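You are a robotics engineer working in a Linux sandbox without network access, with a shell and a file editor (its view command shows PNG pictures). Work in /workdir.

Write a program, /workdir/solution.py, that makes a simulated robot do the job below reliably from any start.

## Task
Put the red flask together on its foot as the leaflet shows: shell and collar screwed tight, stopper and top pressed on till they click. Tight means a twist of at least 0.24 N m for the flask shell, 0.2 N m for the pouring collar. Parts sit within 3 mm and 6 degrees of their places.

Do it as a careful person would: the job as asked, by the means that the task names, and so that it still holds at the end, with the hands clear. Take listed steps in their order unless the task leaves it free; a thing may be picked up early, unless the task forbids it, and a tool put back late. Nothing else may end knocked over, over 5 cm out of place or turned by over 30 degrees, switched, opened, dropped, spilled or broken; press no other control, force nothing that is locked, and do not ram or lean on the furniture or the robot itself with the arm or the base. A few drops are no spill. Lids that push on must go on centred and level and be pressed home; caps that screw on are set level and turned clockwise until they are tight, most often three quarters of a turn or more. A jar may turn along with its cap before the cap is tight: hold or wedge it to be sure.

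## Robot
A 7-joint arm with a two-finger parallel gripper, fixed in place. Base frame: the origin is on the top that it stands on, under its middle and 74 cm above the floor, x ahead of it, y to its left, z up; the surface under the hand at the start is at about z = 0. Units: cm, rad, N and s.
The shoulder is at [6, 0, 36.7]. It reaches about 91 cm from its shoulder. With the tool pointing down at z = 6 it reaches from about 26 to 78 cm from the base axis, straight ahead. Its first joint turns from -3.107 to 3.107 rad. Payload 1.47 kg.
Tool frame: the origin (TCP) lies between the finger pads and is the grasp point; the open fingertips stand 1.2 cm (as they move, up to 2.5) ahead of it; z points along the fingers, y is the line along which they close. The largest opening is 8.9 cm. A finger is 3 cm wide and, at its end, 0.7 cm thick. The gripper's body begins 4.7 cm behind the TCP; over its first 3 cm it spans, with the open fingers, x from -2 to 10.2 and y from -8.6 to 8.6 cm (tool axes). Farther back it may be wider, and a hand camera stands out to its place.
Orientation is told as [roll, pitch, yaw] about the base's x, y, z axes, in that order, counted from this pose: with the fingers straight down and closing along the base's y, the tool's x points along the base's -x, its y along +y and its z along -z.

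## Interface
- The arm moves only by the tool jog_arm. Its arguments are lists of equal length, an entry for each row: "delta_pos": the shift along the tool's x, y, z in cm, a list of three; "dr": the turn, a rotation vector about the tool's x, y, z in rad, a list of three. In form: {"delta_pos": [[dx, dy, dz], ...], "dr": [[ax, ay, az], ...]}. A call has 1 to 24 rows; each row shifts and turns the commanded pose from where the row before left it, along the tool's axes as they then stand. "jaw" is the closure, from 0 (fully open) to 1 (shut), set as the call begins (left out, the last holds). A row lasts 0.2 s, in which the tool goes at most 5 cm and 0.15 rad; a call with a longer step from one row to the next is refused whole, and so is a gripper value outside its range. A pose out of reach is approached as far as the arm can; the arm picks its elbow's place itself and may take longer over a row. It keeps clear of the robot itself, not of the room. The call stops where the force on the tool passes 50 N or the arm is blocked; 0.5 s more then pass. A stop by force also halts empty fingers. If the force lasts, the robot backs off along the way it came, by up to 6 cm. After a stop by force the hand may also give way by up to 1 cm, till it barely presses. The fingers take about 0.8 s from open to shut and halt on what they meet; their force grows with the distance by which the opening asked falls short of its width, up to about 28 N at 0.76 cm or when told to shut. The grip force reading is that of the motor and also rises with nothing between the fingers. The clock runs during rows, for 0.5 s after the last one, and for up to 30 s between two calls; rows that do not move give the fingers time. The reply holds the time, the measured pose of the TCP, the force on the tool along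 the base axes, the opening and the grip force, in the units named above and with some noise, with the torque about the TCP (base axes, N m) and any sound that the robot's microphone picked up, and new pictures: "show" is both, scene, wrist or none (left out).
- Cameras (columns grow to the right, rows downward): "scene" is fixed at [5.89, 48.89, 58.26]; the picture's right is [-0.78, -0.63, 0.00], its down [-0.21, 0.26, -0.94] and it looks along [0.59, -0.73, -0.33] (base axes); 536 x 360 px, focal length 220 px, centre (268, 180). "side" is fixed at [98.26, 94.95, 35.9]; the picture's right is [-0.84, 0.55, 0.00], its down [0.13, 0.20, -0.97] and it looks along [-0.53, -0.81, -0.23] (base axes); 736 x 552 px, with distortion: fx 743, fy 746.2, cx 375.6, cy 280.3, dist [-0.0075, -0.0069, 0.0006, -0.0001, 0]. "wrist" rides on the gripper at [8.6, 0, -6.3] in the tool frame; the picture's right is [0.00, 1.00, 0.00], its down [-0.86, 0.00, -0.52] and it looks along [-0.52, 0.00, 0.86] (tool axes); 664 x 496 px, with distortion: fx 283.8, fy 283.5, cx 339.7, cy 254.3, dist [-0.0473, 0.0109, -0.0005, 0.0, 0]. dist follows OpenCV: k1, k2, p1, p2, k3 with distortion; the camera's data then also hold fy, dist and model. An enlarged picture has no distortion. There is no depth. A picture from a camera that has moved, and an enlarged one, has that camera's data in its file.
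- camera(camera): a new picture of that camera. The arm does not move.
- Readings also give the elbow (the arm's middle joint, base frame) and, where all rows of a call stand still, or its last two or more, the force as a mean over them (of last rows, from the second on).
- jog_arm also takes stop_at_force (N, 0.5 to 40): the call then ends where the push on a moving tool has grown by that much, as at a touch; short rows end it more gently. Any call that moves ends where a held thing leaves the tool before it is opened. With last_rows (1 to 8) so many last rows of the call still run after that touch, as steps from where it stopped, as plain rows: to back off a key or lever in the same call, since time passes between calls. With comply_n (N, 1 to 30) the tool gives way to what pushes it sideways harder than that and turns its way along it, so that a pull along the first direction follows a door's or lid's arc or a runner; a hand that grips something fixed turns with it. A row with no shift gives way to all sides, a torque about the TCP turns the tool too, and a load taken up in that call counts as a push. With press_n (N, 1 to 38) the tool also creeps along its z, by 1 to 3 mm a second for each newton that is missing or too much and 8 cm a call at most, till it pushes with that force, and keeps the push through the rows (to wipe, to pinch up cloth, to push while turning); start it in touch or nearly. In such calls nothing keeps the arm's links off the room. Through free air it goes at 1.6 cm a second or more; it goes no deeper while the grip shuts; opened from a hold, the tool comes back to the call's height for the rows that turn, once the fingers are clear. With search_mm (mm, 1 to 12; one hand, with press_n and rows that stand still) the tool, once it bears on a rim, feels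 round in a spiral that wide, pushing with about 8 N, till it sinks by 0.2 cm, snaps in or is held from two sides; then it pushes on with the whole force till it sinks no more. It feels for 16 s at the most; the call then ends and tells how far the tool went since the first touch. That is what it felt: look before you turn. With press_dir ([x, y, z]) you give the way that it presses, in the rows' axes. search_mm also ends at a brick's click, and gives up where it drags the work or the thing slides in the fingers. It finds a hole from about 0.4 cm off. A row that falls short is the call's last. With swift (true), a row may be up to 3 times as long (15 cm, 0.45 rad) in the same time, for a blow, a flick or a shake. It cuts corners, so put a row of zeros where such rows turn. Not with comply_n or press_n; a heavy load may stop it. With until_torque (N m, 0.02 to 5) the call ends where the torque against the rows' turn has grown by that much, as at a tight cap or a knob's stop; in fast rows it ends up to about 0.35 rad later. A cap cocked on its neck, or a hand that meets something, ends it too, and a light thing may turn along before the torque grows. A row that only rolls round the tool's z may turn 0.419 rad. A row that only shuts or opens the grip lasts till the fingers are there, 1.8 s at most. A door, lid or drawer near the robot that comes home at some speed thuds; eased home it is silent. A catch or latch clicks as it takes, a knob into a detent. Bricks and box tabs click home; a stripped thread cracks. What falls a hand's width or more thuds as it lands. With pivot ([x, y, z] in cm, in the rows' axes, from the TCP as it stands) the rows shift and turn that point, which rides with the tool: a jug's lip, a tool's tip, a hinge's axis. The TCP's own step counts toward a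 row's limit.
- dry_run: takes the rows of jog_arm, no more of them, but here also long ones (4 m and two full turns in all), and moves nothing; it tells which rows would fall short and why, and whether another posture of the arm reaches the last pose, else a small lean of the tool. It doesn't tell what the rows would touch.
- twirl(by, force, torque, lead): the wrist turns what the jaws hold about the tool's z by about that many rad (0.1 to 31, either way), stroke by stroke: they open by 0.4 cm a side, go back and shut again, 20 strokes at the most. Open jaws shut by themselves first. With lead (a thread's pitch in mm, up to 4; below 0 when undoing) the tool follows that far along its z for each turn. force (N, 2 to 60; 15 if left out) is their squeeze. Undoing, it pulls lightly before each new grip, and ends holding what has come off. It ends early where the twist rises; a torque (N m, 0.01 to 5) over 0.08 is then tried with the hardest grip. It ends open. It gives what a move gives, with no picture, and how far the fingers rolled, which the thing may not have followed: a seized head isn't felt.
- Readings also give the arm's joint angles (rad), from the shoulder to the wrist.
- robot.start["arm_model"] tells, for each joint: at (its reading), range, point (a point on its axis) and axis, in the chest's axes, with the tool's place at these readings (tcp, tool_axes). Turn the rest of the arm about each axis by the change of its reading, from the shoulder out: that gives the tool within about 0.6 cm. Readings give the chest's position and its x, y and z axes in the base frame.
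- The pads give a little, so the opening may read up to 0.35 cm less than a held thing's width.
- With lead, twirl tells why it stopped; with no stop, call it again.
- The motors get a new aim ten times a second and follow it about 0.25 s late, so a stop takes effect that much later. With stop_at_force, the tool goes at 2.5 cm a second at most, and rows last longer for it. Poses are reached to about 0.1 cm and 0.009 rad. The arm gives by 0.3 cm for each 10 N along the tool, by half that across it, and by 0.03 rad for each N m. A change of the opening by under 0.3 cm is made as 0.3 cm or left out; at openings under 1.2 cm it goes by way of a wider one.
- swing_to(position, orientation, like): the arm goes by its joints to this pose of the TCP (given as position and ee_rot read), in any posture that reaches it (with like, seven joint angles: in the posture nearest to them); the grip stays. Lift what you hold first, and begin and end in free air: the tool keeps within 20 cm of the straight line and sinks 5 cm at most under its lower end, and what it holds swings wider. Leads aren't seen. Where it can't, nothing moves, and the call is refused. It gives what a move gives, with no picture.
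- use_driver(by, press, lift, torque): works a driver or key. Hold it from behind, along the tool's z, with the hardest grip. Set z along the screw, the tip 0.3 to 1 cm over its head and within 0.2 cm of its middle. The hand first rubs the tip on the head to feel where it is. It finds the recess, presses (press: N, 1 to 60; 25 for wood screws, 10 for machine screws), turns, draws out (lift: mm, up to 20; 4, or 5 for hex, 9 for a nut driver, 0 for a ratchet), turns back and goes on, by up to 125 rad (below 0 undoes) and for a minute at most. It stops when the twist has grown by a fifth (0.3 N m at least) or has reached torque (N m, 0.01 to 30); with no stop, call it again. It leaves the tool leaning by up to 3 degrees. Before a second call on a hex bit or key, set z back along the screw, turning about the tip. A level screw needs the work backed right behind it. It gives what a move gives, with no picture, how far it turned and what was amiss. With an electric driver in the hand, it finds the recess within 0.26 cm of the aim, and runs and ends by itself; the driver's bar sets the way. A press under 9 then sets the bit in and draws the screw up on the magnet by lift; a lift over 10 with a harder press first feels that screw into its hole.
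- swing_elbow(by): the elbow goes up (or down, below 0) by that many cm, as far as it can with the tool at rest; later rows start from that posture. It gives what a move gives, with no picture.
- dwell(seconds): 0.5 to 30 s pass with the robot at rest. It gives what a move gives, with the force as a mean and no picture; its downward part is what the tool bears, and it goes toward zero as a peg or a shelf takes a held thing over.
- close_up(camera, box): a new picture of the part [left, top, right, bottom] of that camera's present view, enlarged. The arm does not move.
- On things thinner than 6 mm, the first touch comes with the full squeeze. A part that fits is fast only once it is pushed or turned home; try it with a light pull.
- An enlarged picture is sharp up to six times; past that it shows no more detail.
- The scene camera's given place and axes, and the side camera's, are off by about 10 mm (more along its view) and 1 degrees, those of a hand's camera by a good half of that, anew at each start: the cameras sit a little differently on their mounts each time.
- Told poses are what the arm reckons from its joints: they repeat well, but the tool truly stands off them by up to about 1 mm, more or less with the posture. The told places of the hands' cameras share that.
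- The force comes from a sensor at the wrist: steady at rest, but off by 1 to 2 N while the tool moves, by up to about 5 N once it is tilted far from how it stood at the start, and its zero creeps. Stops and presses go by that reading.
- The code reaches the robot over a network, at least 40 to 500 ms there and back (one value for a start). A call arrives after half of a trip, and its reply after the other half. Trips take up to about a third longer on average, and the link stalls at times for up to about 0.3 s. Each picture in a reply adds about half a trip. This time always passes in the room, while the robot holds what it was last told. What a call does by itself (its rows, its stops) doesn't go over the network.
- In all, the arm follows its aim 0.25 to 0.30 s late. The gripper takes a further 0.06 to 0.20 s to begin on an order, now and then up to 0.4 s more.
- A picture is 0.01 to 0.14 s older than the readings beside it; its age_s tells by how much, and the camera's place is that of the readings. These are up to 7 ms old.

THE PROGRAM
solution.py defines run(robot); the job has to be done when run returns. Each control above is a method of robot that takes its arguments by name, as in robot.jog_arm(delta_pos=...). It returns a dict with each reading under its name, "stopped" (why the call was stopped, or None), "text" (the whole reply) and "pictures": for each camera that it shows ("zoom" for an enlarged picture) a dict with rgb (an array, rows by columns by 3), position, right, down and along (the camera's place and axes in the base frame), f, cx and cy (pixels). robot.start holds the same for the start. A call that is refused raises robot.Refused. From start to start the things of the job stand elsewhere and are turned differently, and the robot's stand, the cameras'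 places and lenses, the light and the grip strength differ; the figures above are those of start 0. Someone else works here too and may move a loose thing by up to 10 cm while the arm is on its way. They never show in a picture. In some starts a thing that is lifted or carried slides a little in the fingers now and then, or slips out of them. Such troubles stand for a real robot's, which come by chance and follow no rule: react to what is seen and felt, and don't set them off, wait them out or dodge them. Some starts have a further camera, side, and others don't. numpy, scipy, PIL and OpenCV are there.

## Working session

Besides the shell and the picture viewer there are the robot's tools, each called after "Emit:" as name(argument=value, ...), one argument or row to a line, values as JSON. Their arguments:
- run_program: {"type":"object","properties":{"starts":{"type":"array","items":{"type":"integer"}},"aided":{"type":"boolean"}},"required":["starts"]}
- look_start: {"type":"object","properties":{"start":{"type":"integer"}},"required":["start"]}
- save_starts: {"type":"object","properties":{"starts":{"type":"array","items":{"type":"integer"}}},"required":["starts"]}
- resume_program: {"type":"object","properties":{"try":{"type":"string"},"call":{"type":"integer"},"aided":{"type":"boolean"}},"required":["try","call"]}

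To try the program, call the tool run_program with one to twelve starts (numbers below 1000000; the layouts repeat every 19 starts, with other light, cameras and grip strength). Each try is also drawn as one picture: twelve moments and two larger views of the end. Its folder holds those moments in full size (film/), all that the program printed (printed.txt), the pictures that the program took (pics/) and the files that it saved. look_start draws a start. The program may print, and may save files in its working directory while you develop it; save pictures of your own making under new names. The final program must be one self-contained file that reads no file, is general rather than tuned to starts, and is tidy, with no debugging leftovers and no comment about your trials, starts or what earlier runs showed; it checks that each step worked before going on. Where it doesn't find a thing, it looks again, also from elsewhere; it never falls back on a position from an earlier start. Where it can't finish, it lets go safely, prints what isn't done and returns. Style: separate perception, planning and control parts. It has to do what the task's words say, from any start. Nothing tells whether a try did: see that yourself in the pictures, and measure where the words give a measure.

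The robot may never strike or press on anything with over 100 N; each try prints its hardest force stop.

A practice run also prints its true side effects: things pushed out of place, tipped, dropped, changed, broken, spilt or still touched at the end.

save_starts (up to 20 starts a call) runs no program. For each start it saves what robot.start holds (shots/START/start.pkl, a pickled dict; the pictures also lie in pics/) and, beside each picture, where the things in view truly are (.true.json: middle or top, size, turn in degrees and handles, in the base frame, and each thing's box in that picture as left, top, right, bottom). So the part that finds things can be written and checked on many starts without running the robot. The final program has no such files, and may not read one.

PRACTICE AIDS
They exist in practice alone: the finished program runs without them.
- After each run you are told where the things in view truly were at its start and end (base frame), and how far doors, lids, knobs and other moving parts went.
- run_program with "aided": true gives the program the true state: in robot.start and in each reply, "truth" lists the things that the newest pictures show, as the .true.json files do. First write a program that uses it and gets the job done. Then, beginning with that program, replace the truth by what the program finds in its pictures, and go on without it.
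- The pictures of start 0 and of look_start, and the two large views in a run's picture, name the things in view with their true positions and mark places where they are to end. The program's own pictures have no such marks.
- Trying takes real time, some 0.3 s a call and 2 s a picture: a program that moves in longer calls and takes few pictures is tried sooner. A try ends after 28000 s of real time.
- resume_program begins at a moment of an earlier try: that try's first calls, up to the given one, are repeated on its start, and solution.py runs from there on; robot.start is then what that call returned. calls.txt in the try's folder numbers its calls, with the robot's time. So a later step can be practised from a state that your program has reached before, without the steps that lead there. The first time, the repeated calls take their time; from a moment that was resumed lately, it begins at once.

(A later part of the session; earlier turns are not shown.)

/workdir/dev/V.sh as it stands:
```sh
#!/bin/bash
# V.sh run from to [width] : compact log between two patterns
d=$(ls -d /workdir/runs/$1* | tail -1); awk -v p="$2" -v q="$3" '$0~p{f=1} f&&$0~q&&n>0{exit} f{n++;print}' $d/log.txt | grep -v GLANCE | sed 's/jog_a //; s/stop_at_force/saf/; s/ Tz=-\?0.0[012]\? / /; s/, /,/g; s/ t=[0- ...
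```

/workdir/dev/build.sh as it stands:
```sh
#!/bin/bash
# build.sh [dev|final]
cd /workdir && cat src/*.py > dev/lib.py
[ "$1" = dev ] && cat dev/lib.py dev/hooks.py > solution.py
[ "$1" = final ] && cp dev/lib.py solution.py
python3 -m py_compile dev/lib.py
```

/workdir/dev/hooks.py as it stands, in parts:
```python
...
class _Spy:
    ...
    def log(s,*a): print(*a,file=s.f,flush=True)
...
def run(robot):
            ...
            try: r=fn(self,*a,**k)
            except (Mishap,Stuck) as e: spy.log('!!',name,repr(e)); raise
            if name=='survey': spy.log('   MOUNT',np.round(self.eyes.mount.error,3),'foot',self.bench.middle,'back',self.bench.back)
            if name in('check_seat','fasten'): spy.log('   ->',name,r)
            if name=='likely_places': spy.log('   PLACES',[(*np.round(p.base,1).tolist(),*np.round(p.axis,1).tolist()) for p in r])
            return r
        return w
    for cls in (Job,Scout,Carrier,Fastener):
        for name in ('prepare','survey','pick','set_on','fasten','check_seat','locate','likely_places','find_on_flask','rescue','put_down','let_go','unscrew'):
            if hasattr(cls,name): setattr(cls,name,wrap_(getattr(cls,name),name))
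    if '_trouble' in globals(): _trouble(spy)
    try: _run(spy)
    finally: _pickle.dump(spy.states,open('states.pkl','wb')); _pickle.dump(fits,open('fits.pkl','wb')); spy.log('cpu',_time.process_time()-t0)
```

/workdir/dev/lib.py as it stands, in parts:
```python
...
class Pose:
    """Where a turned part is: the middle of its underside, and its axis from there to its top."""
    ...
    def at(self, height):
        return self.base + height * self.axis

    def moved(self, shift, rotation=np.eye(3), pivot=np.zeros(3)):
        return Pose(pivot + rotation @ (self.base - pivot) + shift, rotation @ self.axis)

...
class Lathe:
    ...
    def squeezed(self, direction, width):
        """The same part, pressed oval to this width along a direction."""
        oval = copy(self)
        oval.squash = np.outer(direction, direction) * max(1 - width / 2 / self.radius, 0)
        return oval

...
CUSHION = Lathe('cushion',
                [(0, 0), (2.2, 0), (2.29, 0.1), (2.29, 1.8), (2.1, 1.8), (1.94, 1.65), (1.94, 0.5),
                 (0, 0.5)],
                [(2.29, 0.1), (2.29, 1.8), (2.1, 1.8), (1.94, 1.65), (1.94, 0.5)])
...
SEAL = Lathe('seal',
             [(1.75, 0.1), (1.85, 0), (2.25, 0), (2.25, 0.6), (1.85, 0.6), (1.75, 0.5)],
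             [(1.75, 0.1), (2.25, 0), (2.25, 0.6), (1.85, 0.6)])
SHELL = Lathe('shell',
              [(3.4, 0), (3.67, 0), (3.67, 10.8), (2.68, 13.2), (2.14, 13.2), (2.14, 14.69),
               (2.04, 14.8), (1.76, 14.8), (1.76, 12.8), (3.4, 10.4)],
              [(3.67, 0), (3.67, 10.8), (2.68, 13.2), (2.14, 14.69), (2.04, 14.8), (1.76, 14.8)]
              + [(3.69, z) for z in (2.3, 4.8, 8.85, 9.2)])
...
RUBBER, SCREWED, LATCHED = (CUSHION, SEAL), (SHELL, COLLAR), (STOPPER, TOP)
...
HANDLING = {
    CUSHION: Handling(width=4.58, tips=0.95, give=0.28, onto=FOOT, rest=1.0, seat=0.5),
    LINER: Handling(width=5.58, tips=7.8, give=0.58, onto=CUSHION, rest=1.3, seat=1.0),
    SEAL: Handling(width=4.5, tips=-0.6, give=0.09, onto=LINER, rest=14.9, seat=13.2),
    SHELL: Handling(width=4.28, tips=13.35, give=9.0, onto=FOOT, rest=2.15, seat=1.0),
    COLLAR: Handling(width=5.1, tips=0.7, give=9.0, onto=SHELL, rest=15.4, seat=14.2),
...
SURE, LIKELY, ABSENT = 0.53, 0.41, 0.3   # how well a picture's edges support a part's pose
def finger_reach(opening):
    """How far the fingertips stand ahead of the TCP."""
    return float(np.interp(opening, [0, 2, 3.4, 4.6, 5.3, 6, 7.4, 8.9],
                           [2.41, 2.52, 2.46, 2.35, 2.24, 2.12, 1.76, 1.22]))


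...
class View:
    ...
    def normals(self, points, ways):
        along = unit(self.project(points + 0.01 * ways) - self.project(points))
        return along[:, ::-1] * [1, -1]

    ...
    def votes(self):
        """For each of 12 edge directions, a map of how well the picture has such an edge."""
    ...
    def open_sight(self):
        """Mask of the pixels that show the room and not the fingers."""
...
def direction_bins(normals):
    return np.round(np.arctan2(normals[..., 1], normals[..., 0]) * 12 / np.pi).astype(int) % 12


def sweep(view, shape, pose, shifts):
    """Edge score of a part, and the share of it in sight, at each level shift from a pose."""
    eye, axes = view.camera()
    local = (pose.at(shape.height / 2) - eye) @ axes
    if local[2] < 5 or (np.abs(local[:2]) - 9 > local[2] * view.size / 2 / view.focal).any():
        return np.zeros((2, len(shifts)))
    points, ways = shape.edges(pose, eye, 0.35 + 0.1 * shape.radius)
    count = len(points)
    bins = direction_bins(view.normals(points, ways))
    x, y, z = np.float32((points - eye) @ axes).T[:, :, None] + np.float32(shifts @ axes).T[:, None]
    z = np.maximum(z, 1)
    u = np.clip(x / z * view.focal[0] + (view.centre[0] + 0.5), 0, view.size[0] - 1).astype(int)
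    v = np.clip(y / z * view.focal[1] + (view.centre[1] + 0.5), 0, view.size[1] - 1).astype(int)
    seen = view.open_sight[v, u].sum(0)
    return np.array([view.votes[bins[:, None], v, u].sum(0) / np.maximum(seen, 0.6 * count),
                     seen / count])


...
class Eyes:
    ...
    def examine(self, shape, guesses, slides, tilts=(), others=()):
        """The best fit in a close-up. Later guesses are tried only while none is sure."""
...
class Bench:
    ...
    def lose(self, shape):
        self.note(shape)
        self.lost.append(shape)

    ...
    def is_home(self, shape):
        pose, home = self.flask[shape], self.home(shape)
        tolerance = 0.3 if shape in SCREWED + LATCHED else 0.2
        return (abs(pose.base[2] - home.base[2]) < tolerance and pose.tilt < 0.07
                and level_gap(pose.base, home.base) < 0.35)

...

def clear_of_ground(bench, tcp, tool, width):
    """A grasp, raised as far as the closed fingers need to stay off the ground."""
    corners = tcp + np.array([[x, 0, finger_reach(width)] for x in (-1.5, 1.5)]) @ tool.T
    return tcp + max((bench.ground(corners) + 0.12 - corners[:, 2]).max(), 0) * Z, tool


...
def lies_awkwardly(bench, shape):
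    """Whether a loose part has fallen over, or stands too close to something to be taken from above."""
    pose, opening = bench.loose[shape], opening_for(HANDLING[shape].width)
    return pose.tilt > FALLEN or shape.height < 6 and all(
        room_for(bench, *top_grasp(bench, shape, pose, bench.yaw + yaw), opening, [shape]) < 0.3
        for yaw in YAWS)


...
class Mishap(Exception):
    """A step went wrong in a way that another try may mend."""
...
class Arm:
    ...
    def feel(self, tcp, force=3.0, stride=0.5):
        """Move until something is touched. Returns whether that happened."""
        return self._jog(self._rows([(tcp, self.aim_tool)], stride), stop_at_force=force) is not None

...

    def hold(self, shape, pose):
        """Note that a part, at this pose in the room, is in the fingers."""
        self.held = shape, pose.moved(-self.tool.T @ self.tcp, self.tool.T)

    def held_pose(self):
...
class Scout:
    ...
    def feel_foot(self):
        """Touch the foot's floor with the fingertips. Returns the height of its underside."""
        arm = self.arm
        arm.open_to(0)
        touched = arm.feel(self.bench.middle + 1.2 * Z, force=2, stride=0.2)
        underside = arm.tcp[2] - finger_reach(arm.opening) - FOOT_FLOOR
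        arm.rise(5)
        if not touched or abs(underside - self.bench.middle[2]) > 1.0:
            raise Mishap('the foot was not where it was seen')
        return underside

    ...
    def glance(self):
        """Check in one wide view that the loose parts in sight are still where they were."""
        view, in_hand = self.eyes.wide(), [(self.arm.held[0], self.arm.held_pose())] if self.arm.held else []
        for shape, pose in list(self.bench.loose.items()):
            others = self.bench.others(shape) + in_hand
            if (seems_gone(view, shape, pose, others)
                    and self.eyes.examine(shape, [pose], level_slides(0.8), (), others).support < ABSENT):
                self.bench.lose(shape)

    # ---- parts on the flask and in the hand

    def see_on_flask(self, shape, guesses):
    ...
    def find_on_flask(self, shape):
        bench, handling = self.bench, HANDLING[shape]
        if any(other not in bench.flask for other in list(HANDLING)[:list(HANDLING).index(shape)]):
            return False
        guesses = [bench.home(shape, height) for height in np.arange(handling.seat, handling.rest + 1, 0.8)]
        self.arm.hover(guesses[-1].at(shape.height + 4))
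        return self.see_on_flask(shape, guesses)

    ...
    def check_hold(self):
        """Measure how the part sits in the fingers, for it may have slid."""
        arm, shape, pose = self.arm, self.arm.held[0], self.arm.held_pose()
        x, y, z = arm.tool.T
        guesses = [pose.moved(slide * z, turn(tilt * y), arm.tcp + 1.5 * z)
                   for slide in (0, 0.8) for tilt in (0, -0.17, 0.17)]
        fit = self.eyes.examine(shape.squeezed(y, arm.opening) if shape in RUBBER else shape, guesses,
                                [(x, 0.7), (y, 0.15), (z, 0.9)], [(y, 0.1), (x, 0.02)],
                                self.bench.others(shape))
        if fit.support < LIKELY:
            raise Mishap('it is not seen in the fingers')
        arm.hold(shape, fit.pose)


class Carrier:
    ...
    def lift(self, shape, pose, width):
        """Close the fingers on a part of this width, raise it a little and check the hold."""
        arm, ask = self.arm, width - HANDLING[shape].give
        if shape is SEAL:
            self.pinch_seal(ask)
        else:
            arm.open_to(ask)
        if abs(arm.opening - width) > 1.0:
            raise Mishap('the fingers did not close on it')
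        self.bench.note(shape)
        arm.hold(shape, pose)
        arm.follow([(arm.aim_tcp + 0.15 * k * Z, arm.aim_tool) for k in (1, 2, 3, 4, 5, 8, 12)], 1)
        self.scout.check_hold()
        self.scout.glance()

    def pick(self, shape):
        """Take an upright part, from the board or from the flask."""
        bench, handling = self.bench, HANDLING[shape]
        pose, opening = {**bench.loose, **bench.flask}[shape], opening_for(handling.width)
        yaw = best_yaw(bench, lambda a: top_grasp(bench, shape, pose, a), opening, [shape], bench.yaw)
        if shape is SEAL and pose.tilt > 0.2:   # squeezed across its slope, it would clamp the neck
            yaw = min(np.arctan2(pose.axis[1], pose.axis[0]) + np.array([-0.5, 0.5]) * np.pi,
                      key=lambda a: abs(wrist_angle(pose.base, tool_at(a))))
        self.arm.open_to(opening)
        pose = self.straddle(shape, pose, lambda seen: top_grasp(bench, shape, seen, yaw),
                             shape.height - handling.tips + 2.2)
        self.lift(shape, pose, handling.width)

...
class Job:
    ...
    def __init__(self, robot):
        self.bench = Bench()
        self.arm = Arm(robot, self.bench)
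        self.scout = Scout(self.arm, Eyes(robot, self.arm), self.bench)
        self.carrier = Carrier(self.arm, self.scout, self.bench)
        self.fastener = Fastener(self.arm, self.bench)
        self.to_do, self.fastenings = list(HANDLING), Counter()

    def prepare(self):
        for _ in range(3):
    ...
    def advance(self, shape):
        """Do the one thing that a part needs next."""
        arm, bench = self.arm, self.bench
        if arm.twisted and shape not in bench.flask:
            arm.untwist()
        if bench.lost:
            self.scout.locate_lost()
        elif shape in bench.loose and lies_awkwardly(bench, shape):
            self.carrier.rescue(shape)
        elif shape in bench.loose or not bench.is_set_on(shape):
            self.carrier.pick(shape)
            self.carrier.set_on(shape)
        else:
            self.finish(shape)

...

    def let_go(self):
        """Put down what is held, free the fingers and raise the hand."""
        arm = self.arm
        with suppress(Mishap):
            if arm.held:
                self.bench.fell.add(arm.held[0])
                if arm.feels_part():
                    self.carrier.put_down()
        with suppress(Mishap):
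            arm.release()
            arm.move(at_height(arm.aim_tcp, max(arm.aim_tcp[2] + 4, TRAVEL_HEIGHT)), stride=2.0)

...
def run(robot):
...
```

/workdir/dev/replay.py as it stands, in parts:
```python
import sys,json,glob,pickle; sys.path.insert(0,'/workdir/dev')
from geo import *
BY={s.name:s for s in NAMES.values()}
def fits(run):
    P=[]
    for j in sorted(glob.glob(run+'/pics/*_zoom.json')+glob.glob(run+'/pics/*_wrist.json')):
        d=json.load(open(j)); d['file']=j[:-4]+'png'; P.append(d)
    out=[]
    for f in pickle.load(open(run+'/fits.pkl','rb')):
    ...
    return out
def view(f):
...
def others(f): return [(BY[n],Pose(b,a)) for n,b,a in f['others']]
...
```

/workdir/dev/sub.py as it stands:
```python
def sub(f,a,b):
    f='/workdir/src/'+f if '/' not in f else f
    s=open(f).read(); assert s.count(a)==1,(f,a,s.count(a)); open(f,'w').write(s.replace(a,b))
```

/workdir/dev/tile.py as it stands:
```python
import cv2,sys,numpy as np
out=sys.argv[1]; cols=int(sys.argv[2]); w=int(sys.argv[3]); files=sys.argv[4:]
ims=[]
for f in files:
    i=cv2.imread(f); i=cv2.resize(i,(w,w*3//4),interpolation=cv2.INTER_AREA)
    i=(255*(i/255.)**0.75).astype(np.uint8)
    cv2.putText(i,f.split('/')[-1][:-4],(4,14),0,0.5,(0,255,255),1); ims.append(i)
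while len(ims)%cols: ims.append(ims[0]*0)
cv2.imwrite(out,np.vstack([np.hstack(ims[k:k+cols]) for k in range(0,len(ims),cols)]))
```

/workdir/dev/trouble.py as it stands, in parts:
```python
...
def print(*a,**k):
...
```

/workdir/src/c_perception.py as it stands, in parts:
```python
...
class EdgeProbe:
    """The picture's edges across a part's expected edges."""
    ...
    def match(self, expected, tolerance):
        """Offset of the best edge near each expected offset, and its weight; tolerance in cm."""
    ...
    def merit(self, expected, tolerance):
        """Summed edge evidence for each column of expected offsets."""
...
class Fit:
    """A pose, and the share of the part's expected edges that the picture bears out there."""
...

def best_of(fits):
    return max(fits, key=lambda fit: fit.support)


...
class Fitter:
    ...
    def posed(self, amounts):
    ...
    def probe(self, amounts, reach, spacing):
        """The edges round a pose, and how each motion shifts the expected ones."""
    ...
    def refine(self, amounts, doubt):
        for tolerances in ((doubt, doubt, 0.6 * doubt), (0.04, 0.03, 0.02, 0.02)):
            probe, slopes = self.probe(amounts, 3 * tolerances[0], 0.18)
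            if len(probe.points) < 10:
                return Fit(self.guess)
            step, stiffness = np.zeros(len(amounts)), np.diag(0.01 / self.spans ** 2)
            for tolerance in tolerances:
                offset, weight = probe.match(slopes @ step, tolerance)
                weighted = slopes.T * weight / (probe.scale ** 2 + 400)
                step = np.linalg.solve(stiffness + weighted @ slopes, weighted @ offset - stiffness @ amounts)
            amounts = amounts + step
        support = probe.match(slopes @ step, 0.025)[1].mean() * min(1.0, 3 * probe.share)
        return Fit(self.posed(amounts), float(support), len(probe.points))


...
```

```bash
cd /workdir; dev/V.sh 036_start5 "EMULATED DROP seal" "xxx" 175 | grep -A22 "== pick seal" | head -48 | cut -c1-175
```

```text
== pick seal (call 244)
245 jaw=0.27 n=1 p=[57.77,26.15,22.93] e=[0.002,0.002,-0.787] F=[-0.6,0.6,-0.4] w=6.47 g=0.1
246 n=6 p=[57.88,26.33,22.94] e=[0.0,0.0,-1.571] F=[-0.6,0.6,-0.4] w=6.47 g=0.0
248 n=4 p=[57.83,26.28,8.23] e=[0.0,-0.002,-1.569] F=[-0.7,0.4,-0.5] w=6.47 g=0.1
   FIT@249 seal 0.75 ev 76 base [57.77,26.32,2.42] axis [0.0,0.002,1.0] moved [0.02,0.01,0.05] err [0.07,-0.08,0.02] tilt 0
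250 n=1 p=[57.85,26.27,8.27] e=[0.0,0.0,-1.569] F=[-0.7,0.4,-0.4] w=6.47 g=0.0
251 n=1 p=[57.81,26.36,8.27] e=[0.0,0.0,-1.569] F=[-0.7,0.5,-0.5] w=6.47 g=0.1
252 saf=4 n=7 p=[57.76,26.36,4.86] e=[0.0,-0.002,-1.569] F=[-0.6,0.6,-0.4] w=6.47 g=0.0
   FIT@253 seal 0.74 ev 74 base [57.79,26.35,2.43] axis [0.001,0.001,1.0] moved [0.02,0.02,-0.01] err [0.09,-0.05,0.03] tilt 0
254 dwell seconds=0.5 p=[57.76,26.36,4.89] e=[0.0,0.0,-1.569] F=[-0.6,0.6,-0.3] w=6.47 g=0.0
255 jaw=0.5 n=1 p=[57.76,26.36,4.89] e=[0.0,0.0,-1.569] F=[-0.6,0.6,-0.4] w=4.41 g=0.0
256 dwell seconds=0.5 p=[57.76,26.36,4.89] e=[0.0,0.0,-1.569] F=[-0.6,0.6,-0.5] w=4.41 g=0.1
257 n=7 p=[57.78,26.37,6.7] e=[0.0,0.0,-1.569] F=[-0.5,0.5,-0.4] w=4.41 g=0.1
   FIT@258 seal 0.47 ev 13 base [57.8,26.67,3.12] axis [-0.002,0.052,0.999] moved [0.31,-0.01,1.12] err [0.1,0.19,0.72] tilt 0
   FIT@258 seal 0.63 ev 48 base [57.81,26.58,2.73] axis [0.002,-0.04,0.999] moved [0.06,-0.0,1.53] err [0.11,0.07,0.32] tilt 0
== set_on seal (call 259)
260 n=20 p=[48.91,11.78,22.49] e=[0.005,-0.042,-0.787] F=[-0.3,0.6,-0.5] w=4.41 g=0.0
   FIT@261 seal 0.19 ev -50 base [48.72,12.14,17.27] axis [0.012,-0.016,1.0] moved [0.4,0.06,1.22] err [-8.98,-14.37,14.87] tilt 0
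!! set_on Mishap('it is not seen in the fingers')
== let_go (call 261)
262 jaw=0.56 n=1 p=[48.95,11.83,22.5] e=[0.003,-0.042,-0.788] F=[-0.2,0.7,-0.4] w=3.88 g=0.0
263 jaw=0.4 n=1 p=[48.95,11.83,22.49] e=[0.003,-0.042,-0.788] F=[-0.2,0.8,-0.3] w=5.39 g=0.0
264 n=2 p=[48.89,11.82,26.58] e=[0.003,-0.042,-0.788] F=[-0.3,0.5,-0.3] w=5.39 g=0.1
--
== pick seal (call 274)
275 jaw=0.27 n=1 p=[57.68,26.19,22.93] e=[0.0,-0.003,-0.786] F=[-0.4,0.5,-0.2] w=6.47 g=0.0
276 n=6 p=[57.77,26.21,22.94] e=[0.0,-0.004,-1.578] F=[-0.4,0.5,-0.2] w=6.47 g=0.0
278 n=4 p=[57.73,26.24,8.26] e=[0.0,-0.004,-1.573] F=[-0.6,0.7,-0.5] w=6.47 g=0.0
   FIT@279 seal 0.76 ev 78 base [57.8,26.32,2.43] axis [0.0,0.002,1.0] moved [0.05,0.03,0.03] err [0.1,-0.18,0.03] tilt 0
280 n=1 p=[57.84,26.27,8.3] e=[0.0,-0.003,-1.574] F=[-0.8,0.5,-0.4] w=6.47 g=0.0
281 saf=4 n=7 p=[57.86,26.29,4.92] e=[0.0,-0.003,-1.574] F=[-0.7,0.6,-0.1] w=6.47 g=0.0
   FIT@282 seal 0.74 ev 74 base [57.82,26.34,2.44] axis [0.0,0.001,1.0] moved [0.01,0.02,-0.01] err [0.12,-0.16,0.04] tilt 0
283 n=1 p=[57.83,26.39,4.92] e=[0.0,-0.003,-1.573] F=[-0.5,0.9,-0.2] w=6.47 g=0.1
284 dwell seconds=0.5 p=[57.83,26.37,4.92] e=[0.0,-0.003,-1.574] F=[-0.4,0.7,-0.1] w=6.47 g=0.1
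285 jaw=0.5 n=1 p=[57.83,26.37,4.92] e=[0.0,-0.003,-1.574] F=[-0.3,0.8,-0.1] w=4.41 g=0.1
286 dwell seconds=0.5 p=[57.83,26.37,4.92] e=[0.0,-0.003,-1.574] F=[-0.4,0.8,-0.3] w=4.41 g=0.1
287 n=7 p=[57.74,26.37,6.65] e=[0.0,-0.003,-1.574] F=[-0.6,0.7,-0.4] w=4.41 g=0.0
   FIT@288 seal 0.59 ev 40 base [57.84,26.59,2.78] axis [-0.001,-0.039,0.999] moved [0.26,0.12,1.39] err [0.04,0.18,0.38] tilt 0
== set_on seal (call 289)
290 n=20 p=[48.93,11.72,22.43] e=[-0.002,-0.04,-0.783] F=[-0.3,0.8,-0.1] w=4.41 g=0.0
   FIT@291 seal 0.19 ev -49 base [48.66,12.09,17.27] axis [0.012,-0.013,1.0] moved [0.42,-0.03,1.27] err [-9.14,-14.32,14.87] tilt 0
!! set_on Mishap('it is not seen in the fingers')
== let_go (call 291)
292 jaw=0.56 n=1 p=[48.96,11.75,22.41] e=[-0.003,-0.04,-0.785] F=[-0.4,0.8,-0.3] w=3.88 g=0.1
293 jaw=0.4 n=1 p=[48.96,11.75,22.41] e=[-0.003,-0.04,-0.785] F=[-0.4,0.7,-0.4] w=5.39 g=0.1
294 n=2 p=[48.93,11.76,26.42] e=[-0.002,-0.042,-0.787] F=[-0.3,0.8,-0.3] w=5.39 g=0.1
== locate seal (call 294)
--
```

```bash
cd /workdir && grep -n "TRUEMOVE" runs/036_start0/log.txt | head -3; dev/V.sh 036_start0 "EMULATED DROP seal" "TRUEMOVE.*liner" 175 | grep -A200 "== pick seal\|== rescue" | grep -v "dwell\|PLACES" | head -70
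```

```text
234:   TRUEMOVE glass liner [48.7, 18.6, 10.3] [48.3, 17.9, 10.5] 9 during neck seal
239:   TRUEMOVE glass liner [48.4, 17.8, 10.4] [48.6, 18.3, 10.4] 5 during neck seal
290:   TRUEMOVE glass liner [48.8, 18.5, 10.3] [48.3, 18.1, 10.5] 7 during neck seal
== pick seal (call 158)
159 jaw=0.27 n=1 p=[53.0,25.03,22.87] e=[0.004,-0.002,-0.782] F=[-0.3,0.0,-0.1] w=6.47 g=0.0
160 n=23 p=[53.27,25.94,22.94] e=[0.225,0.003,2.711] F=[-0.6,-0.3,0.3] w=6.47 g=0.1
162 n=4 p=[53.3,26.07,8.12] e=[0.227,0.003,2.714] F=[-0.2,0.6,0.9] w=6.47 g=0.2
   FIT@163 seal 0.72 ev 67 base [52.79,25.06,2.95] axis [0.091,0.203,0.975] moved [-0.02,-0.01,0.06] err [-0.09,0.02,0.04] tilt 13
164 n=1 p=[53.27,26.02,8.1] e=[0.225,0.003,2.714] F=[-0.4,0.1,0.1] w=6.47 g=0.2
165 n=1 p=[53.2,26.08,8.19] e=[0.222,0.005,2.707] F=[-0.6,0.4,0.2] w=6.47 g=0.1
```

```bash
cd /workdir && sed -n 196,242p runs/036_start0/log.txt | grep -v "GLANCE\|dwell" | sed 's/jog_a //; s/stop_at_force/saf/; s/ Tz=-\?0.0[012]\? / /; s/, /,/g; s/ t=[0-9.]*//; s/ j7=[-0-9.]*//; s/; the commanded.*//' | cut -c1-170; ls runs/036_start0/film; grep -c . runs/036_start0/log.txt
```

```text
!! EMULATED DROP seal [52.7 25.3 19.1]
139 jaw=0.42 n=1 p=[52.81,25.26,20.82] e=[0.0,-0.003,-0.78] F=[-0.2,-0.3,0.2] w=5.22 g=0.1
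!! NOW [52.9,25.1,3.2] 13
143 jaw=0.51 n=1 p=[52.81,25.26,20.81] e=[0.0,-0.003,-0.78] F=[-0.3,-0.2,0.2] w=4.4 g=0.0
144 n=5 p=[48.88,18.66,20.15] e=[0.0,-0.003,-0.78] F=[-0.4,-0.1,0.0] w=4.4 g=0.1
   FIT@145 seal 0.18 ev -48 base [48.45,18.89,18.23] axis [-0.008,0.007,1.0] moved [0.42,-0.11,0.2] err [-4.45,-6.2,15.33] tilt 13
   FIT@145 seal 0.17 ev -49 base [48.31,19.04,18.84] axis [-0.146,0.146,0.978] moved [0.66,-0.11,-0.42] err [-4.63,-6.02,15.94] tilt 13
   FIT@145 seal 0.17 ev -48 base [48.39,19.16,17.66] axis [0.111,-0.109,0.988] moved [0.61,0.03,0.78] err [-4.47,-5.97,14.76] tilt 13
   FIT@145 seal 0.20 ev -39 base [48.7,18.92,16.57] axis [0.071,-0.071,0.995] moved [0.26,0.08,1.06] err [-4.18,-6.2,13.66] tilt 13
   FIT@145 seal 0.17 ev -49 base [48.74,18.84,17.77] axis [-0.109,0.105,0.989] moved [0.22,0.05,-0.14] err [-4.19,-6.23,14.86] tilt 13
   FIT@145 seal 0.22 ev -32 base [48.46,19.06,16.6] axis [0.155,-0.155,0.976] moved [0.5,0.01,1.05] err [-4.4,-6.08,13.69] tilt 13
!! set_on Mishap('it is not seen in the fingers')
== let_go (call 145)
146 jaw=0.56 n=1 p=[48.91,18.68,20.17] e=[0.0,-0.003,-0.78] F=[-0.3,0.0,0.4] w=3.92 g=0.1
147 jaw=0.39 n=1 p=[48.91,18.68,20.17] e=[0.0,-0.003,-0.78] F=[-0.4,0.0,0.3] w=5.4 g=0.1
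148 n=2 p=[48.89,18.72,24.2] e=[0.0,-0.003,-0.78] F=[-0.3,-0.1,0.3] w=5.4 g=0.0
== locate seal (call 148)
149 jaw=0.0 n=1 p=[48.91,18.73,24.19] e=[0.0,-0.003,-0.78] F=[-0.5,-0.3,0.3] w=8.88 g=0.1
150 n=7 p=[37.56,10.2,32.39] e=[0.002,-0.005,-0.78] F=[0.1,-0.1,0.2] w=8.88 g=0.0
152 n=8 p=[57.43,30.11,32.4] e=[-0.003,-0.002,-0.78] F=[0.3,0.3,0.0] w=8.88 g=0.1
154 n=4 p=[47.5,20.1,32.38] e=[0.002,-0.003,-0.78] F=[-0.3,0.1,0.0] w=8.88 g=0.0
== likely_places seal    (call 155)
   PLACES [(53.1,25.2,2.4,0.0,0.0,1.0),(60.7,38.2,2.4,0.0,0.0,1.0),(53.1,14.0,2.4,0.0,0.0,1.0),(59.3,19.8,3.4,0.0,0.0,1.0),(47.1,10.2,2.4,0.0,0.0,1.0)]
156 n=5 p=[53.04,25.12,22.84] e=[0.0,0.0,-0.782] F=[-0.1,0.2,0.0] w=8.88 g=0.1
   FIT@157 seal 0.71 ev 69 base [52.81,25.04,2.98] axis [0.09,0.193,0.977] moved [0.08,-0.27,-0.54] err [-0.06,0.0,0.07] tilt 13
   FIT@158 seal 0.73 ev 75 base [52.81,25.05,3.0] axis [0.094,0.203,0.975] moved [0.01,0.0,-0.02] err [-0.06,0.01,0.1] tilt 13
== pick seal (call 158)
159 jaw=0.27 n=1 p=[53.0,25.03,22.87] e=[0.004,-0.002,-0.782] F=[-0.3,0.0,-0.1] w=6.47 g=0.0
160 n=23 p=[53.27,25.94,22.94] e=[0.225,0.003,2.711] F=[-0.6,-0.3,0.3] w=6.47 g=0.1
162 n=4 p=[53.3,26.07,8.12] e=[0.227,0.003,2.714] F=[-0.2,0.6,0.9] w=6.47 g=0.2
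   FIT@163 seal 0.72 ev 67 base [52.79,25.06,2.95] axis [0.091,0.203,0.975] moved [-0.02,-0.01,0.06] err [-0.09,0.02,0.04] tilt 13
164 n=1 p=[53.27,26.02,8.1] e=[0.225,0.003,2.714] F=[-0.4,0.1,0.1] w=6.47 g=0.2
165 n=1 p=[53.2,26.08,8.19] e=[0.222,0.005,2.707] F=[-0.6,0.4,0.2] w=6.47 g=0.1
   TRUEMOVE glass liner [48.7,18.6,10.3] [48.3,17.9,10.5] 9 during neck seal
166 saf=4 n=7 p=[52.95,25.48,5.17] e=[0.22,0.005,2.709] F=[0.4,-0.1,1.1] w=6.47 g=0.1 TOUCH
   FIT@167 seal 0.71 ev 65 base [52.8,25.02,2.96] axis [0.088,0.204,0.975] moved [0.03,0.03,-0.01] err [-0.07,-0.02,0.05] tilt 13
168 n=1 p=[52.93,25.48,5.17] e=[0.222,0.003,2.709] F=[-0.2,0.4,0.1] w=6.47 g=0.2
   TRUEMOVE glass liner [48.4,17.8,10.4] [48.6,18.3,10.4] 5 during neck seal
170 jaw=0.5 n=1 p=[53.07,25.49,5.32] e=[0.217,0.005,2.707] F=[0.9,1.7,2.8] w=4.4 g=1.2
172 n=1 p=[53.07,25.49,5.31] e=[0.217,0.005,2.707] F=[0.9,1.7,2.8] w=4.4 g=1.1
00_0s.png
01_42s.png
02_92s.png
03_135s.png
04_192s.png
05_272s.png
06_429s.png
07_598s.png
08_742s.png
09_869s.png
10_1069s.png
11_1200s.png
889
```

```bash
cd /workdir && grep -n "^!!\|^== \(pick\|rescue\|put_down\)\|GLANCE.* 0\.[0-3]" runs/036_start4/log.txt | cut -c1-130 | head -60
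```

```text
49:   GLANCE@32 shell 0.54 scale 11.6 err [-0.06, 0.26, 0.06] tilt 0
51:   GLANCE@32 top 0.68 scale 10.3 err [0.05, -0.02, 0.03] tilt 0
52:   GLANCE@32 collar 0.55 scale 12.2 err [0.02, 0.05, -0.03] tilt 0
53:   GLANCE@32 seal 0.61 scale 12.0 err [0.05, 0.06, 0.02] tilt 0
54:   GLANCE@32 cushion 0.53 scale 11.9 err [0.03, 0.04, -0.03] tilt 0
55:   GLANCE@32 stopper 0.58 scale 12.4 err [0.05, 0.0, -0.03] tilt 0
63:== pick cushion (call 37)
66:   GLANCE@40 liner 0.38 scale 10.0 err [-0.01, -0.22, -0.13] tilt 0
70:   GLANCE@41 seal 0.57 scale 10.6 err [-0.0, 0.05, 0.04] tilt 0
71:   GLANCE@41 cushion 0.49 scale 10.5 err [-0.03, 0.03, -0.01] tilt 0
74:!! pick Mishap('it is no longer where it was')
86:== pick cushion (call 53)
89:   GLANCE@56 collar 0.48 scale 9.9 err [-0.04, 0.0, -0.08] tilt 0
90:   GLANCE@56 seal 0.59 scale 9.8 err [-0.02, 0.06, 0.0] tilt 0
92:   GLANCE@56 cushion 0.41 scale 10.5 err [-0.01, 0.09, -0.03] tilt 0
103:!! EMULATED DROP cushion [51.5 12.1  6. ]
107:!! NOW [52.0, 12.8, 4.6] 47
116:!! set_on Mishap('it is not seen in the fingers')
154:== rescue cushion (call 93)
158:   GLANCE@97 shell 0.60 scale 11.8 err [0.03, 0.08, 0.03] tilt 0
159:   GLANCE@97 liner 0.49 scale 11.5 err [-0.07, 0.03, -0.11] tilt 0
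160:   GLANCE@97 top 0.67 scale 9.6 err [-0.04, 0.02, -0.0] tilt 0
161:   GLANCE@97 seal 0.62 scale 8.3 err [-0.04, 0.03, 0.0] tilt 0
162:   GLANCE@97 cushion 0.11 scale 10.9 err [6.59, -13.67, 1.08] tilt 47
164:!! rescue Mishap('the cushion has been moved')
203:== rescue cushion (call 119)
207:   GLANCE@123 shell 0.60 scale 11.9 err [0.07, 0.09, 0.05] tilt 0
210:   GLANCE@123 cushion 0.11 scale 10.9 err [6.34, -14.44, 0.95] tilt 47
212:!! rescue Mishap('the cushion has been moved')
278:== rescue cushion (call 172)
281:   GLANCE@175 liner 0.36 scale 7.7 err [-0.08, -0.48, -0.14] tilt 0
285:   GLANCE@176 cushion 0.42 scale 12.7 err [-0.07, 0.09, 0.01] tilt 47
297:== put_down (call 187)
301:== pick cushion (call 190)
306:   GLANCE@193 seal 0.59 scale 10.0 err [0.0, 0.06, 0.02] tilt 0
307:   GLANCE@193 cushion 0.50 scale 10.5 err [0.01, 0.02, 0.01] tilt 0
339:== pick liner (call 220)
342:   GLANCE@223 shell 0.54 scale 10.7 err [-0.06, 0.1, 0.02] tilt 0
344:   GLANCE@223 collar 0.60 scale 11.7 err [-0.05, 0.06, -0.06] tilt 0
345:   GLANCE@223 stopper 0.49 scale 10.1 err [-0.01, 0.0, -0.01] tilt 0
354:   GLANCE@232 collar 0.66 scale 17.2 err [-0.08, 0.07, -0.07] tilt 0
355:   GLANCE@232 stopper 0.62 scale 14.0 err [0.01, 0.01, 0.01] tilt 0
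358:!! EMULATED DROP liner [50.5  2.4  6.1]
362:!! NOW [46.3, -8.7, 5.1] 92
364:!! set_on Mishap('it slipped out of the fingers')
440:== rescue liner (call 294)
443:   GLANCE@297 shell 0.53 scale 13.9 err [0.02, 0.19, 0.04] tilt 0
460:== put_down (call 307)
469:== rescue liner (call 315)
473:   GLANCE@319 seal 0.56 scale 12.2 err [0.0, 0.04, 0.01] tilt 0
474:   GLANCE@319 liner 0.33 scale 11.5 err [0.0, 0.1, 0.03] tilt 92
484:   GLANCE@329 seal 0.64 scale 24.3 err [-0.0, 0.06, 0.0] tilt 0
485:== put_down (call 329)
493:== pick liner (call 336)
498:   GLANCE@339 seal 0.57 scale 10.0 err [-0.01, 0.05, -0.01] tilt 0
499:   GLANCE@339 liner 0.25 scale 13.2 err [0.57, -0.49, -0.06] tilt 0
501:!! pick Mishap('the liner has been moved')
516:== pick liner (call 353)
521:   GLANCE@356 seal 0.59 scale 9.8 err [0.01, 0.05, -0.01] tilt 0
522:   GLANCE@356 liner 0.50 scale 13.0 err [-0.07, 0.04, -0.05] tilt 0
```

```bash
cd /workdir && sed -n 120,162p runs/036_start4/log.txt | grep "FIT\|PLACES\|==" | cut -c1-170; grep -A400 "EMULATED DROP shell" runs/036_start4/log.txt | grep "PLACES" | head -3 | sed 's/, /,/g' | cut -c1-260; f=$(ls runs/036_start4/fit_09[0-3]* | tail -1); python3 dev/tile.py /tmp/t3.jpg 3 520 $f runs/036_start0/film/04_192s.png runs/036_start4/film/11*.png
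```

```text
== locate cushion (call 76)
== likely_places cushion    (call 83)
   PLACES [(50.4, -18.2, 0.0, 0.0, 0.0, 1.0), (52.0, 1.8, 2.4, 0.0, 0.0, 1.0)]
   FIT@85 cushion 0.08 ev -104 base [50.99, -16.77, -0.05] axis [-0.059, 0.169, 0.984] moved [0.59, 1.41, 0.06] err [-1.06, -29.42, -3.76] tilt 47
   FIT@87 cushion 0.13 ev -85 base [52.22, 2.32, 1.74] axis [-0.015, -0.052, 0.999] moved [0.21, 0.51, 0.67] err [0.2, -10.53, -1.96] tilt 47
== find_on_flask cushion (call 87)
   FIT@89 cushion 0.33 ev -19 base [52.18, 8.34, 2.43] axis [-0.115, 0.091, 0.989] moved [0.25, -0.22, 0.47] err [0.07, -4.38, -1.28] tilt 47
   FIT@89 cushion 0.23 ev -54 base [52.19, 8.58, 4.12] axis [-0.003, 0.064, 0.998] moved [0.41, -0.04, -0.41] err [0.19, -4.16, 0.42] tilt 47
   FIT@89 cushion 0.35 ev -16 base [52.32, 8.42, 2.44] axis [-0.118, -0.139, 0.983] moved [0.04, -0.23, 0.5] err [0.21, -4.5, -1.27] tilt 47
   FIT@89 cushion 0.36 ev -13 base [52.56, 8.34, 2.37] axis [0.209, -0.175, 0.962] moved [-0.25, 0.12, 0.58] err [0.75, -4.62, -1.37] tilt 47
   FIT@89 cushion 0.34 ev -18 base [52.44, 8.52, 2.51] axis [0.232, 0.002, 0.973] moved [0.13, 0.32, 0.43] err [0.64, -4.28, -1.22] tilt 47
   FIT@89 cushion 0.28 ev -30 base [52.33, 8.13, 2.27] axis [-0.11, 0.232, 0.967] moved [0.17, -0.09, 0.67] err [0.23, -4.46, -1.46] tilt 47
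   FIT@89 cushion 0.31 ev -24 base [52.5, 8.16, 2.36] axis [-0.273, 0.102, 0.957] moved [0.13, -0.17, 0.58] err [0.26, -4.55, -1.38] tilt 47
   FIT@89 cushion 0.27 ev -34 base [52.38, 8.64, 2.93] axis [-0.313, -0.053, 0.948] moved [0.38, -0.09, 0.01] err [0.1, -4.2, -0.82] tilt 47
   FIT@89 cushion 0.25 ev -52 base [52.27, 8.36, 3.98] axis [0.067, -0.26, 0.963] moved [0.03, -0.3, -0.24] err [0.33, -4.67, 0.25] tilt 47
   FIT@89 cushion 0.28 ev -37 base [51.87, 8.81, 3.3] axis [0.244, -0.099, 0.965] moved [0.57, -0.04, 0.45] err [0.08, -4.08, -0.44] tilt 47
   FIT@89 cushion 0.24 ev -53 base [52.53, 8.59, 4.02] axis [0.308, 0.057, 0.95] moved [0.11, 0.44, -0.27] err [0.81, -4.16, 0.27] tilt 47
   FIT@89 cushion 0.22 ev -58 base [52.2, 8.4, 3.96] axis [0.061, 0.177, 0.982] moved [0.45, 0.01, -0.22] err [0.25, -4.24, 0.24] tilt 47
   FIT@89 cushion 0.23 ev -50 base [52.28, 8.6, 3.1] axis [-0.146, 0.073, 0.987] moved [0.6, -0.03, 0.64] err [0.14, -4.14, -0.61] tilt 47
   FIT@89 cushion 0.21 ev -58 base [52.34, 8.17, 3.77] axis [-0.243, -0.217, 0.945] moved [0.07, -0.45, -0.03] err [0.12, -4.83, 0.02] tilt 47
== likely_places cushion    (call 89)
   PLACES [(58.6, -0.1, 4.7, 0.7, -0.5, 0.5), (60.6, 2.5, 4.7, 0.7, -0.5, 0.5), (51.7, 12.4, 4.4, 0.1, 0.7, 0.7), (51.7, 13.3, 5.3, 0.4, -0.1, -0.9), (51.9, 13.7, 5.7, -0
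   FIT@91 cushion 0.56 ev 37 base [58.58, -0.71, 5.26] axis [0.646, -0.646, 0.407] moved [-0.4, -0.45, -0.56] err [7.16, -14.09, 1.03] tilt 47
   FIT@92 cushion 0.57 ev 40 base [58.59, -0.68, 5.31] axis [0.646, -0.646, 0.406] moved [0.02, 0.02, -0.04] err [7.17, -14.07, 1.07] tilt 47
   FIT@93 cushion 0.38 ev -5 base [59.69, -1.95, 6.05] axis [-0.646, 0.66, -0.385] moved [-0.02, -0.09, -0.05] err [7.11, -14.16, 1.1] tilt 47
== rescue cushion (call 93)
   PLACES [(25.8,6.2,14.8,0.0,0.0,-1.0),(73.0,4.2,14.8,0.0,0.0,-1.0),(35.6,15.8,14.8,0.0,0.0,-1.0),(39.8,19.8,14.8,0.0,0.0,-1.0),(73.2,4.0,0.0,0.0,0.0,1.0)]
   PLACES [(60.7,14.8,6.4,-0.7,0.7,0.0),(57.5,11.6,6.4,-0.7,0.7,0.0),(54.9,9.0,6.4,-0.7,0.7,0.0),(38.8,13.9,7.2,0.7,-0.7,-0.1),(45.4,8.0,6.4,-0.7,0.7,0.1),(49.8,12.4,6.4,-0.7,0.7,0.1),(64.2,17.1,3.7,-0.1,0.2,1.0),(58.1,8.5,8.4,0.7,0.7,-0.1),(52.5,7.1,6.4,-0.7,
   PLACES [(35.2,-10.7,6.1,-0.7,0.7,0.0),(24.3,15.6,3.7,0.7,-0.7,0.0),(16.9,5.2,3.7,0.7,-0.7,0.0),(43.2,34.8,3.7,0.7,-0.8,0.0),(19.5,7.4,3.7,0.7,-0.7,0.0)]
```

View /tmp/t3.jpg

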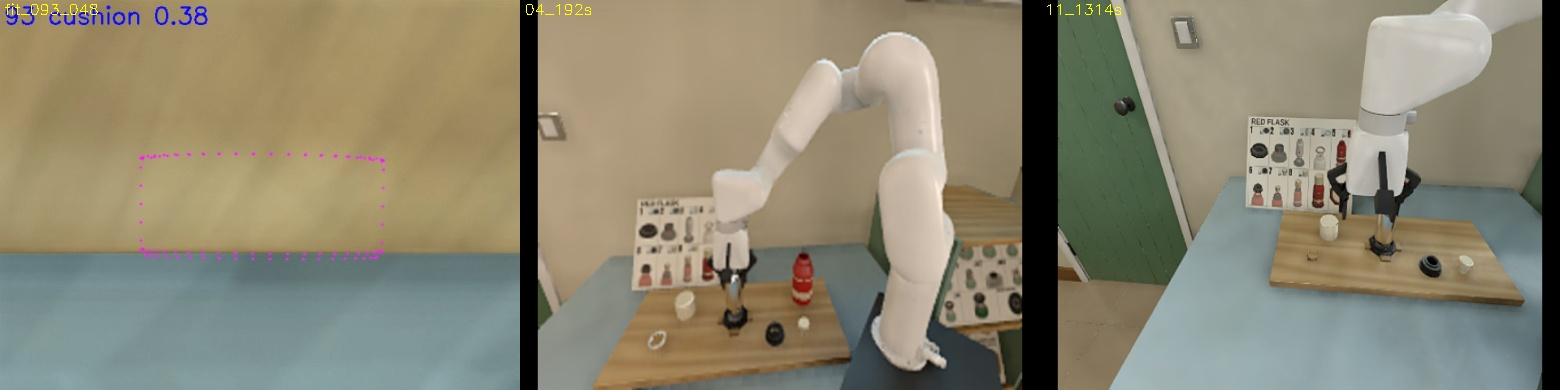

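```bash
cd /workdir && cat > /tmp/p.py <<'E'
import sys,re; sys.path.insert(0,'/workdir/dev')
from sub import sub
sub('c_perception.py','''        support = probe.match(slopes @ step, 0.025)[1].mean() * min(1.0, 3 * probe.share)
        return Fit(self.posed(amounts), float(support), len(probe.points))
''','''        merit = probe.match(slopes @ step, 0.025)[1]
        support = min(merit.mean(), 2 * merit[runs_across(probe.normals)].mean())
        return Fit(self.posed(amounts), float(support * min(1.0, 3 * probe.share)), len(probe.points))
''')
sub('c_perception.py','''def best_of(fits):
''','''def runs_across(normals):
    """Marks the edges that run across most others. A straight line in the room doesn't match them."""
    doubled = (normals @ [1, 1j]) ** 2
    alignment = (doubled * doubled.mean().conjugate()).real
    return alignment <= max(0, np.quantile(alignment, 0.05))


def best_of(fits):
''')
E
python3 /tmp/p.py && dev/build.sh dev && cat > /tmp/bal.py <<'E'
import sys; sys.path.insert(0,'/workdir/dev')
from replay import *
from multiprocessing import Pool
import collections
def one(run):
    out=[]
    for f in fits(run):
        if f['support']<.38 or f['shape']=='foot' or not f['truth']: continue
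        s=BY[f['shape']]; v=view(f); p=Pose(*f['pose'])
        held=len(f['tilts'])==2 and f['tilts'][1][1]==.02
        m=s.squeezed(v.tool[:,1],f['w']) if held and s in(CUSHION,SEAL) else s
        pr=lib.EdgeProbe(v,m,p,0.1,others(f),0.18)
        if len(pr.points)<10: continue
        me=pr.match(0,0.025)[1]; a=lib.runs_across(pr.normals)
        true=np.linalg.norm(p.at(s.height/2)-f['truth']['centre'])<0.6 and abs(np.degrees(p.tilt)-f['truth']['tilt'])<8
        out.append((run[-10:],f['n'],s.name,true,f['support'],me.mean(),me[a].mean(),round(np.degrees(p.tilt))))
    return out
if __name__=='__main__':
    R=sum(Pool(2).map(one,sorted(glob.glob('/workdir/runs/036*')+glob.glob('/workdir/runs/030_start10[0-5]')+glob.glob('/workdir/runs/034_start[245]'))),[])
    G=collections.defaultdict(list)
    for r in R:
        if r[3]: G[r[2],r[7]>40].append(r[6]/r[5])
    for k,g in G.items(): print(k,len(g),np.round(np.quantile(g,[0,.05,.5]),2))
    print([(r[2],r[7],round(r[4],2),round(float(min(r[5],2*r[6])),2)) for r in R if not r[3] and r[4]>.42][:50])
E
OMP_NUM_THREADS=1 python3 /tmp/bal.py
```

```text
('shell', False) 73 [0.84 0.88 1.09]
('liner', False) 117 [0.94 0.97 1.08]
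('top', False) 65 [0.92 0.93 1.02]
('collar', False) 77 [0.72 0.77 0.93]
('seal', False) 241 [0.67 0.87 0.98]
('cushion', False) 103 [0.84 0.95 0.98]
('stopper', False) 68 [0.8  0.81 0.99]
('top', True) 7 [0.89 0.92 0.99]
('cushion', True) 4 [0.92 0.92 0.97]
('liner', True) 28 [0.74 0.79 0.99]
[('liner', 7, 0.42, 0.43), ('cushion', 89, 0.46, 0.15), ('cushion', 180, 0.71, 0.71), ('seal', 13, 0.47, 0.47), ('cushion', 165, 0.65, 0.64), ('collar', 178, 0.52, 0.51), ('top', 0, 0.65, 0.66), ('top', 0, 0.66, 0.66), ('cushion', 66, 0.56, 0.23), ('cushion', 66, 0.57, 0.17), ('cushion', 67, 0.55, 0.15), ('cushion', 67, 0.57, 0.15), ('cushion', 164, 0.46, 0.46), ('cushion', 166, 0.52, 0.52), ('cushion', 129, 0.5, 0.51), ('cushion', 130, 0.52, 0.52), ('liner', 179, 0.5, 0.49), ('seal', 7, 0.42, 0.42), ('seal', 7, 0.43, 0.43), ('liner', 86, 0.5, 0.5), ('seal', 3, 0.47, 0.47), ('seal', 3, 0.46, 0.46), ('seal', 3, 0.46, 0.46), ('seal', 3, 0.46, 0.46), ('seal', 3, 0.46, 0.46), ('seal', 3, 0.46, 0.47), ('seal', 3, 0.46, 0.46), ('seal', 3, 0.47, 0.48), ('seal', 3, 0.46, 0.47)]
```

```bash
cd /workdir && cat > /tmp/p.py <<'E'
import sys,re; sys.path.insert(0,'/workdir/dev')
from sub import sub
sub('c_perception.py','2 * merit[runs_across','1.6 * merit[runs_across')
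sub('c_perception.py','''    count = len(points)
    bins = direction_bins(view.normals(points, ways))
''','''    normals = view.normals(points, ways)
''')
sub('c_perception.py','''    seen = view.open_sight[v, u].sum(0)
    return np.array([view.votes[bins[:, None], v, u].sum(0) / np.maximum(seen, 0.6 * count),
                     seen / count])
''','''    seen, votes = view.open_sight[v, u], view.votes[direction_bins(normals)[:, None], v, u]
    whole, across = (votes[chosen].mean(0) / np.maximum(seen[chosen].mean(0), 0.6)
                     for chosen in (slice(None), runs_across(normals)))
    return np.array([np.minimum(whole, 1.6 * across), seen.mean(0)])
''')
sub('d_planning.py','''def clear_of_ground(''','''def grip_depth(shape, pose, opening):
    """How far a part, at pose in the tool, reaches back between the fingers."""
    return finger_reach(opening) - min(pose.base[2], pose.at(shape.height)[2])


def tip_play(shape, pose, opening):
    """How much wider than the opening the fingers stand where they meet a part near their tips."""
    return np.interp(grip_depth(shape, pose, opening), [0.7, 0.85], [0.1, 0.0])


def clear_of_ground(''')
sub('e_control.py','''    def hold(self, shape, pose):
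        """Note that a part, at this pose in the room, is in the fingers."""
        self.held = shape, pose.moved(-self.tool.T @ self.tcp, self.tool.T)
''','''    def in_tool(self, pose):
        return pose.moved(-self.tool.T @ self.tcp, self.tool.T)
''')
sub('f_job.py','''        fit = self.eyes.examine(shape.squeezed(y, arm.opening) if shape in RUBBER else shape, guesses,
''','''        width = arm.opening + tip_play(*arm.held, arm.opening)
        fit = self.eyes.examine(shape.squeezed(y, width) if shape in RUBBER else shape, guesses,
''')
sub('f_job.py','''        if fit.support < LIKELY:
            raise Mishap('it is not seen in the fingers')
        arm.hold(shape, fit.pose)
''','''        if fit.support < LIKELY or grip_depth(shape, arm.in_tool(fit.pose), arm.opening) < 0.1:
            raise Mishap('it is not seen in the fingers')
        arm.held = shape, arm.in_tool(fit.pose)
''')
sub('f_job.py','''        arm, ask = self.arm, width - HANDLING[shape].give
''','''        arm = self.arm
        ask = width - HANDLING[shape].give - tip_play(shape, arm.in_tool(pose), width)
''')
sub('f_job.py','''        arm.hold(shape, pose)
''','''        arm.held = shape, arm.in_tool(pose)
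''')
sub('f_job.py','''        if shape is SEAL and pose.tilt > 0.2:   # squeezed across its slope, it would clamp the neck
''','''        if shape is SEAL and shape in bench.flask:   # squeezed across its slope, it would clamp the neck
''')
sub('f_job.py','''        self.to_do, self.fastenings = list(HANDLING), Counter()
''','''        self.to_do, self.fastenings = list(HANDLING), Counter()
        self.shaken = False   # whether a part has fallen since the flask was last seen in order
''')
sub('f_job.py','''        elif shape in bench.loose and lies_awkwardly(bench, shape):
''','''        elif shape in bench.loose and self.shaken:
            self.review()
        elif shape in bench.loose and lies_awkwardly(bench, shape):
''')
sub('f_job.py','''    def let_go(self):
''','''    def review(self):
        """Go back to an earlier step if its part, not yet held by the shell, is out of place."""
        bench, order = self.bench, list(HANDLING)
        done, self.shaken = order[:-len(self.to_do)], False
        for shape in [] if SHELL in done else done[1:] or done:
            if not self.scout.find_on_flask(shape):
                bench.fell.add(shape)
                bench.lose(shape)
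            if shape in bench.lost or not bench.is_home(shape):
                self.to_do = order[order.index(shape):]
                return

    def let_go(self):
''')
sub('f_job.py','''                self.bench.lose(shape)
            if not self.to_do:
''','''                self.bench.lose(shape)
                self.shaken = shape in self.bench.fell
            if not self.to_do:
''')
sub('/workdir/dev/hooks.py',"'rescue'","'rescue','review'")
E
python3 /tmp/p.py; grep -n "arm.hold(" src/*.py dev/*.py | grep -v lib.py; grep -n "'set_on\|slipped out" src/*.py dev/trouble.py; dev/drop.sh "dict(cushion=.3,liner=.5,seal=.5,shell=.5,collar=.5,stopper=.5,top=.5)"; cat > dev/brief.sh <<'E'
#!/bin/bash
# brief.sh run [from] : steps and mishaps only
d=$(ls -d /workdir/runs/$1* | tail -1); awk -v p="${2:-.}" '$0~p{f=1} f' $d/log.txt | grep "^!!\|^== \(pick\|rescue\|put_down\|locate\|review\|fasten\|unscrew\)\|TRUEMOVE" | grep -v divider | sed 's/== //; s/ *(call \([0-9]*\))/@\1/; s/Mishap//; s/, /,/g' | tr '\n' ';' | cut -c1-${3:-1500}; echo
E
chmod +x dev/brief.sh
```

```text
dev/good_v1.py:1258:        arm.hold(shape, fit.pose)
dev/good_v1.py:1328:        arm.hold(shape, pose)
dev/trouble.py:21:            raise Mishap('it slipped out of the fingers')
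```

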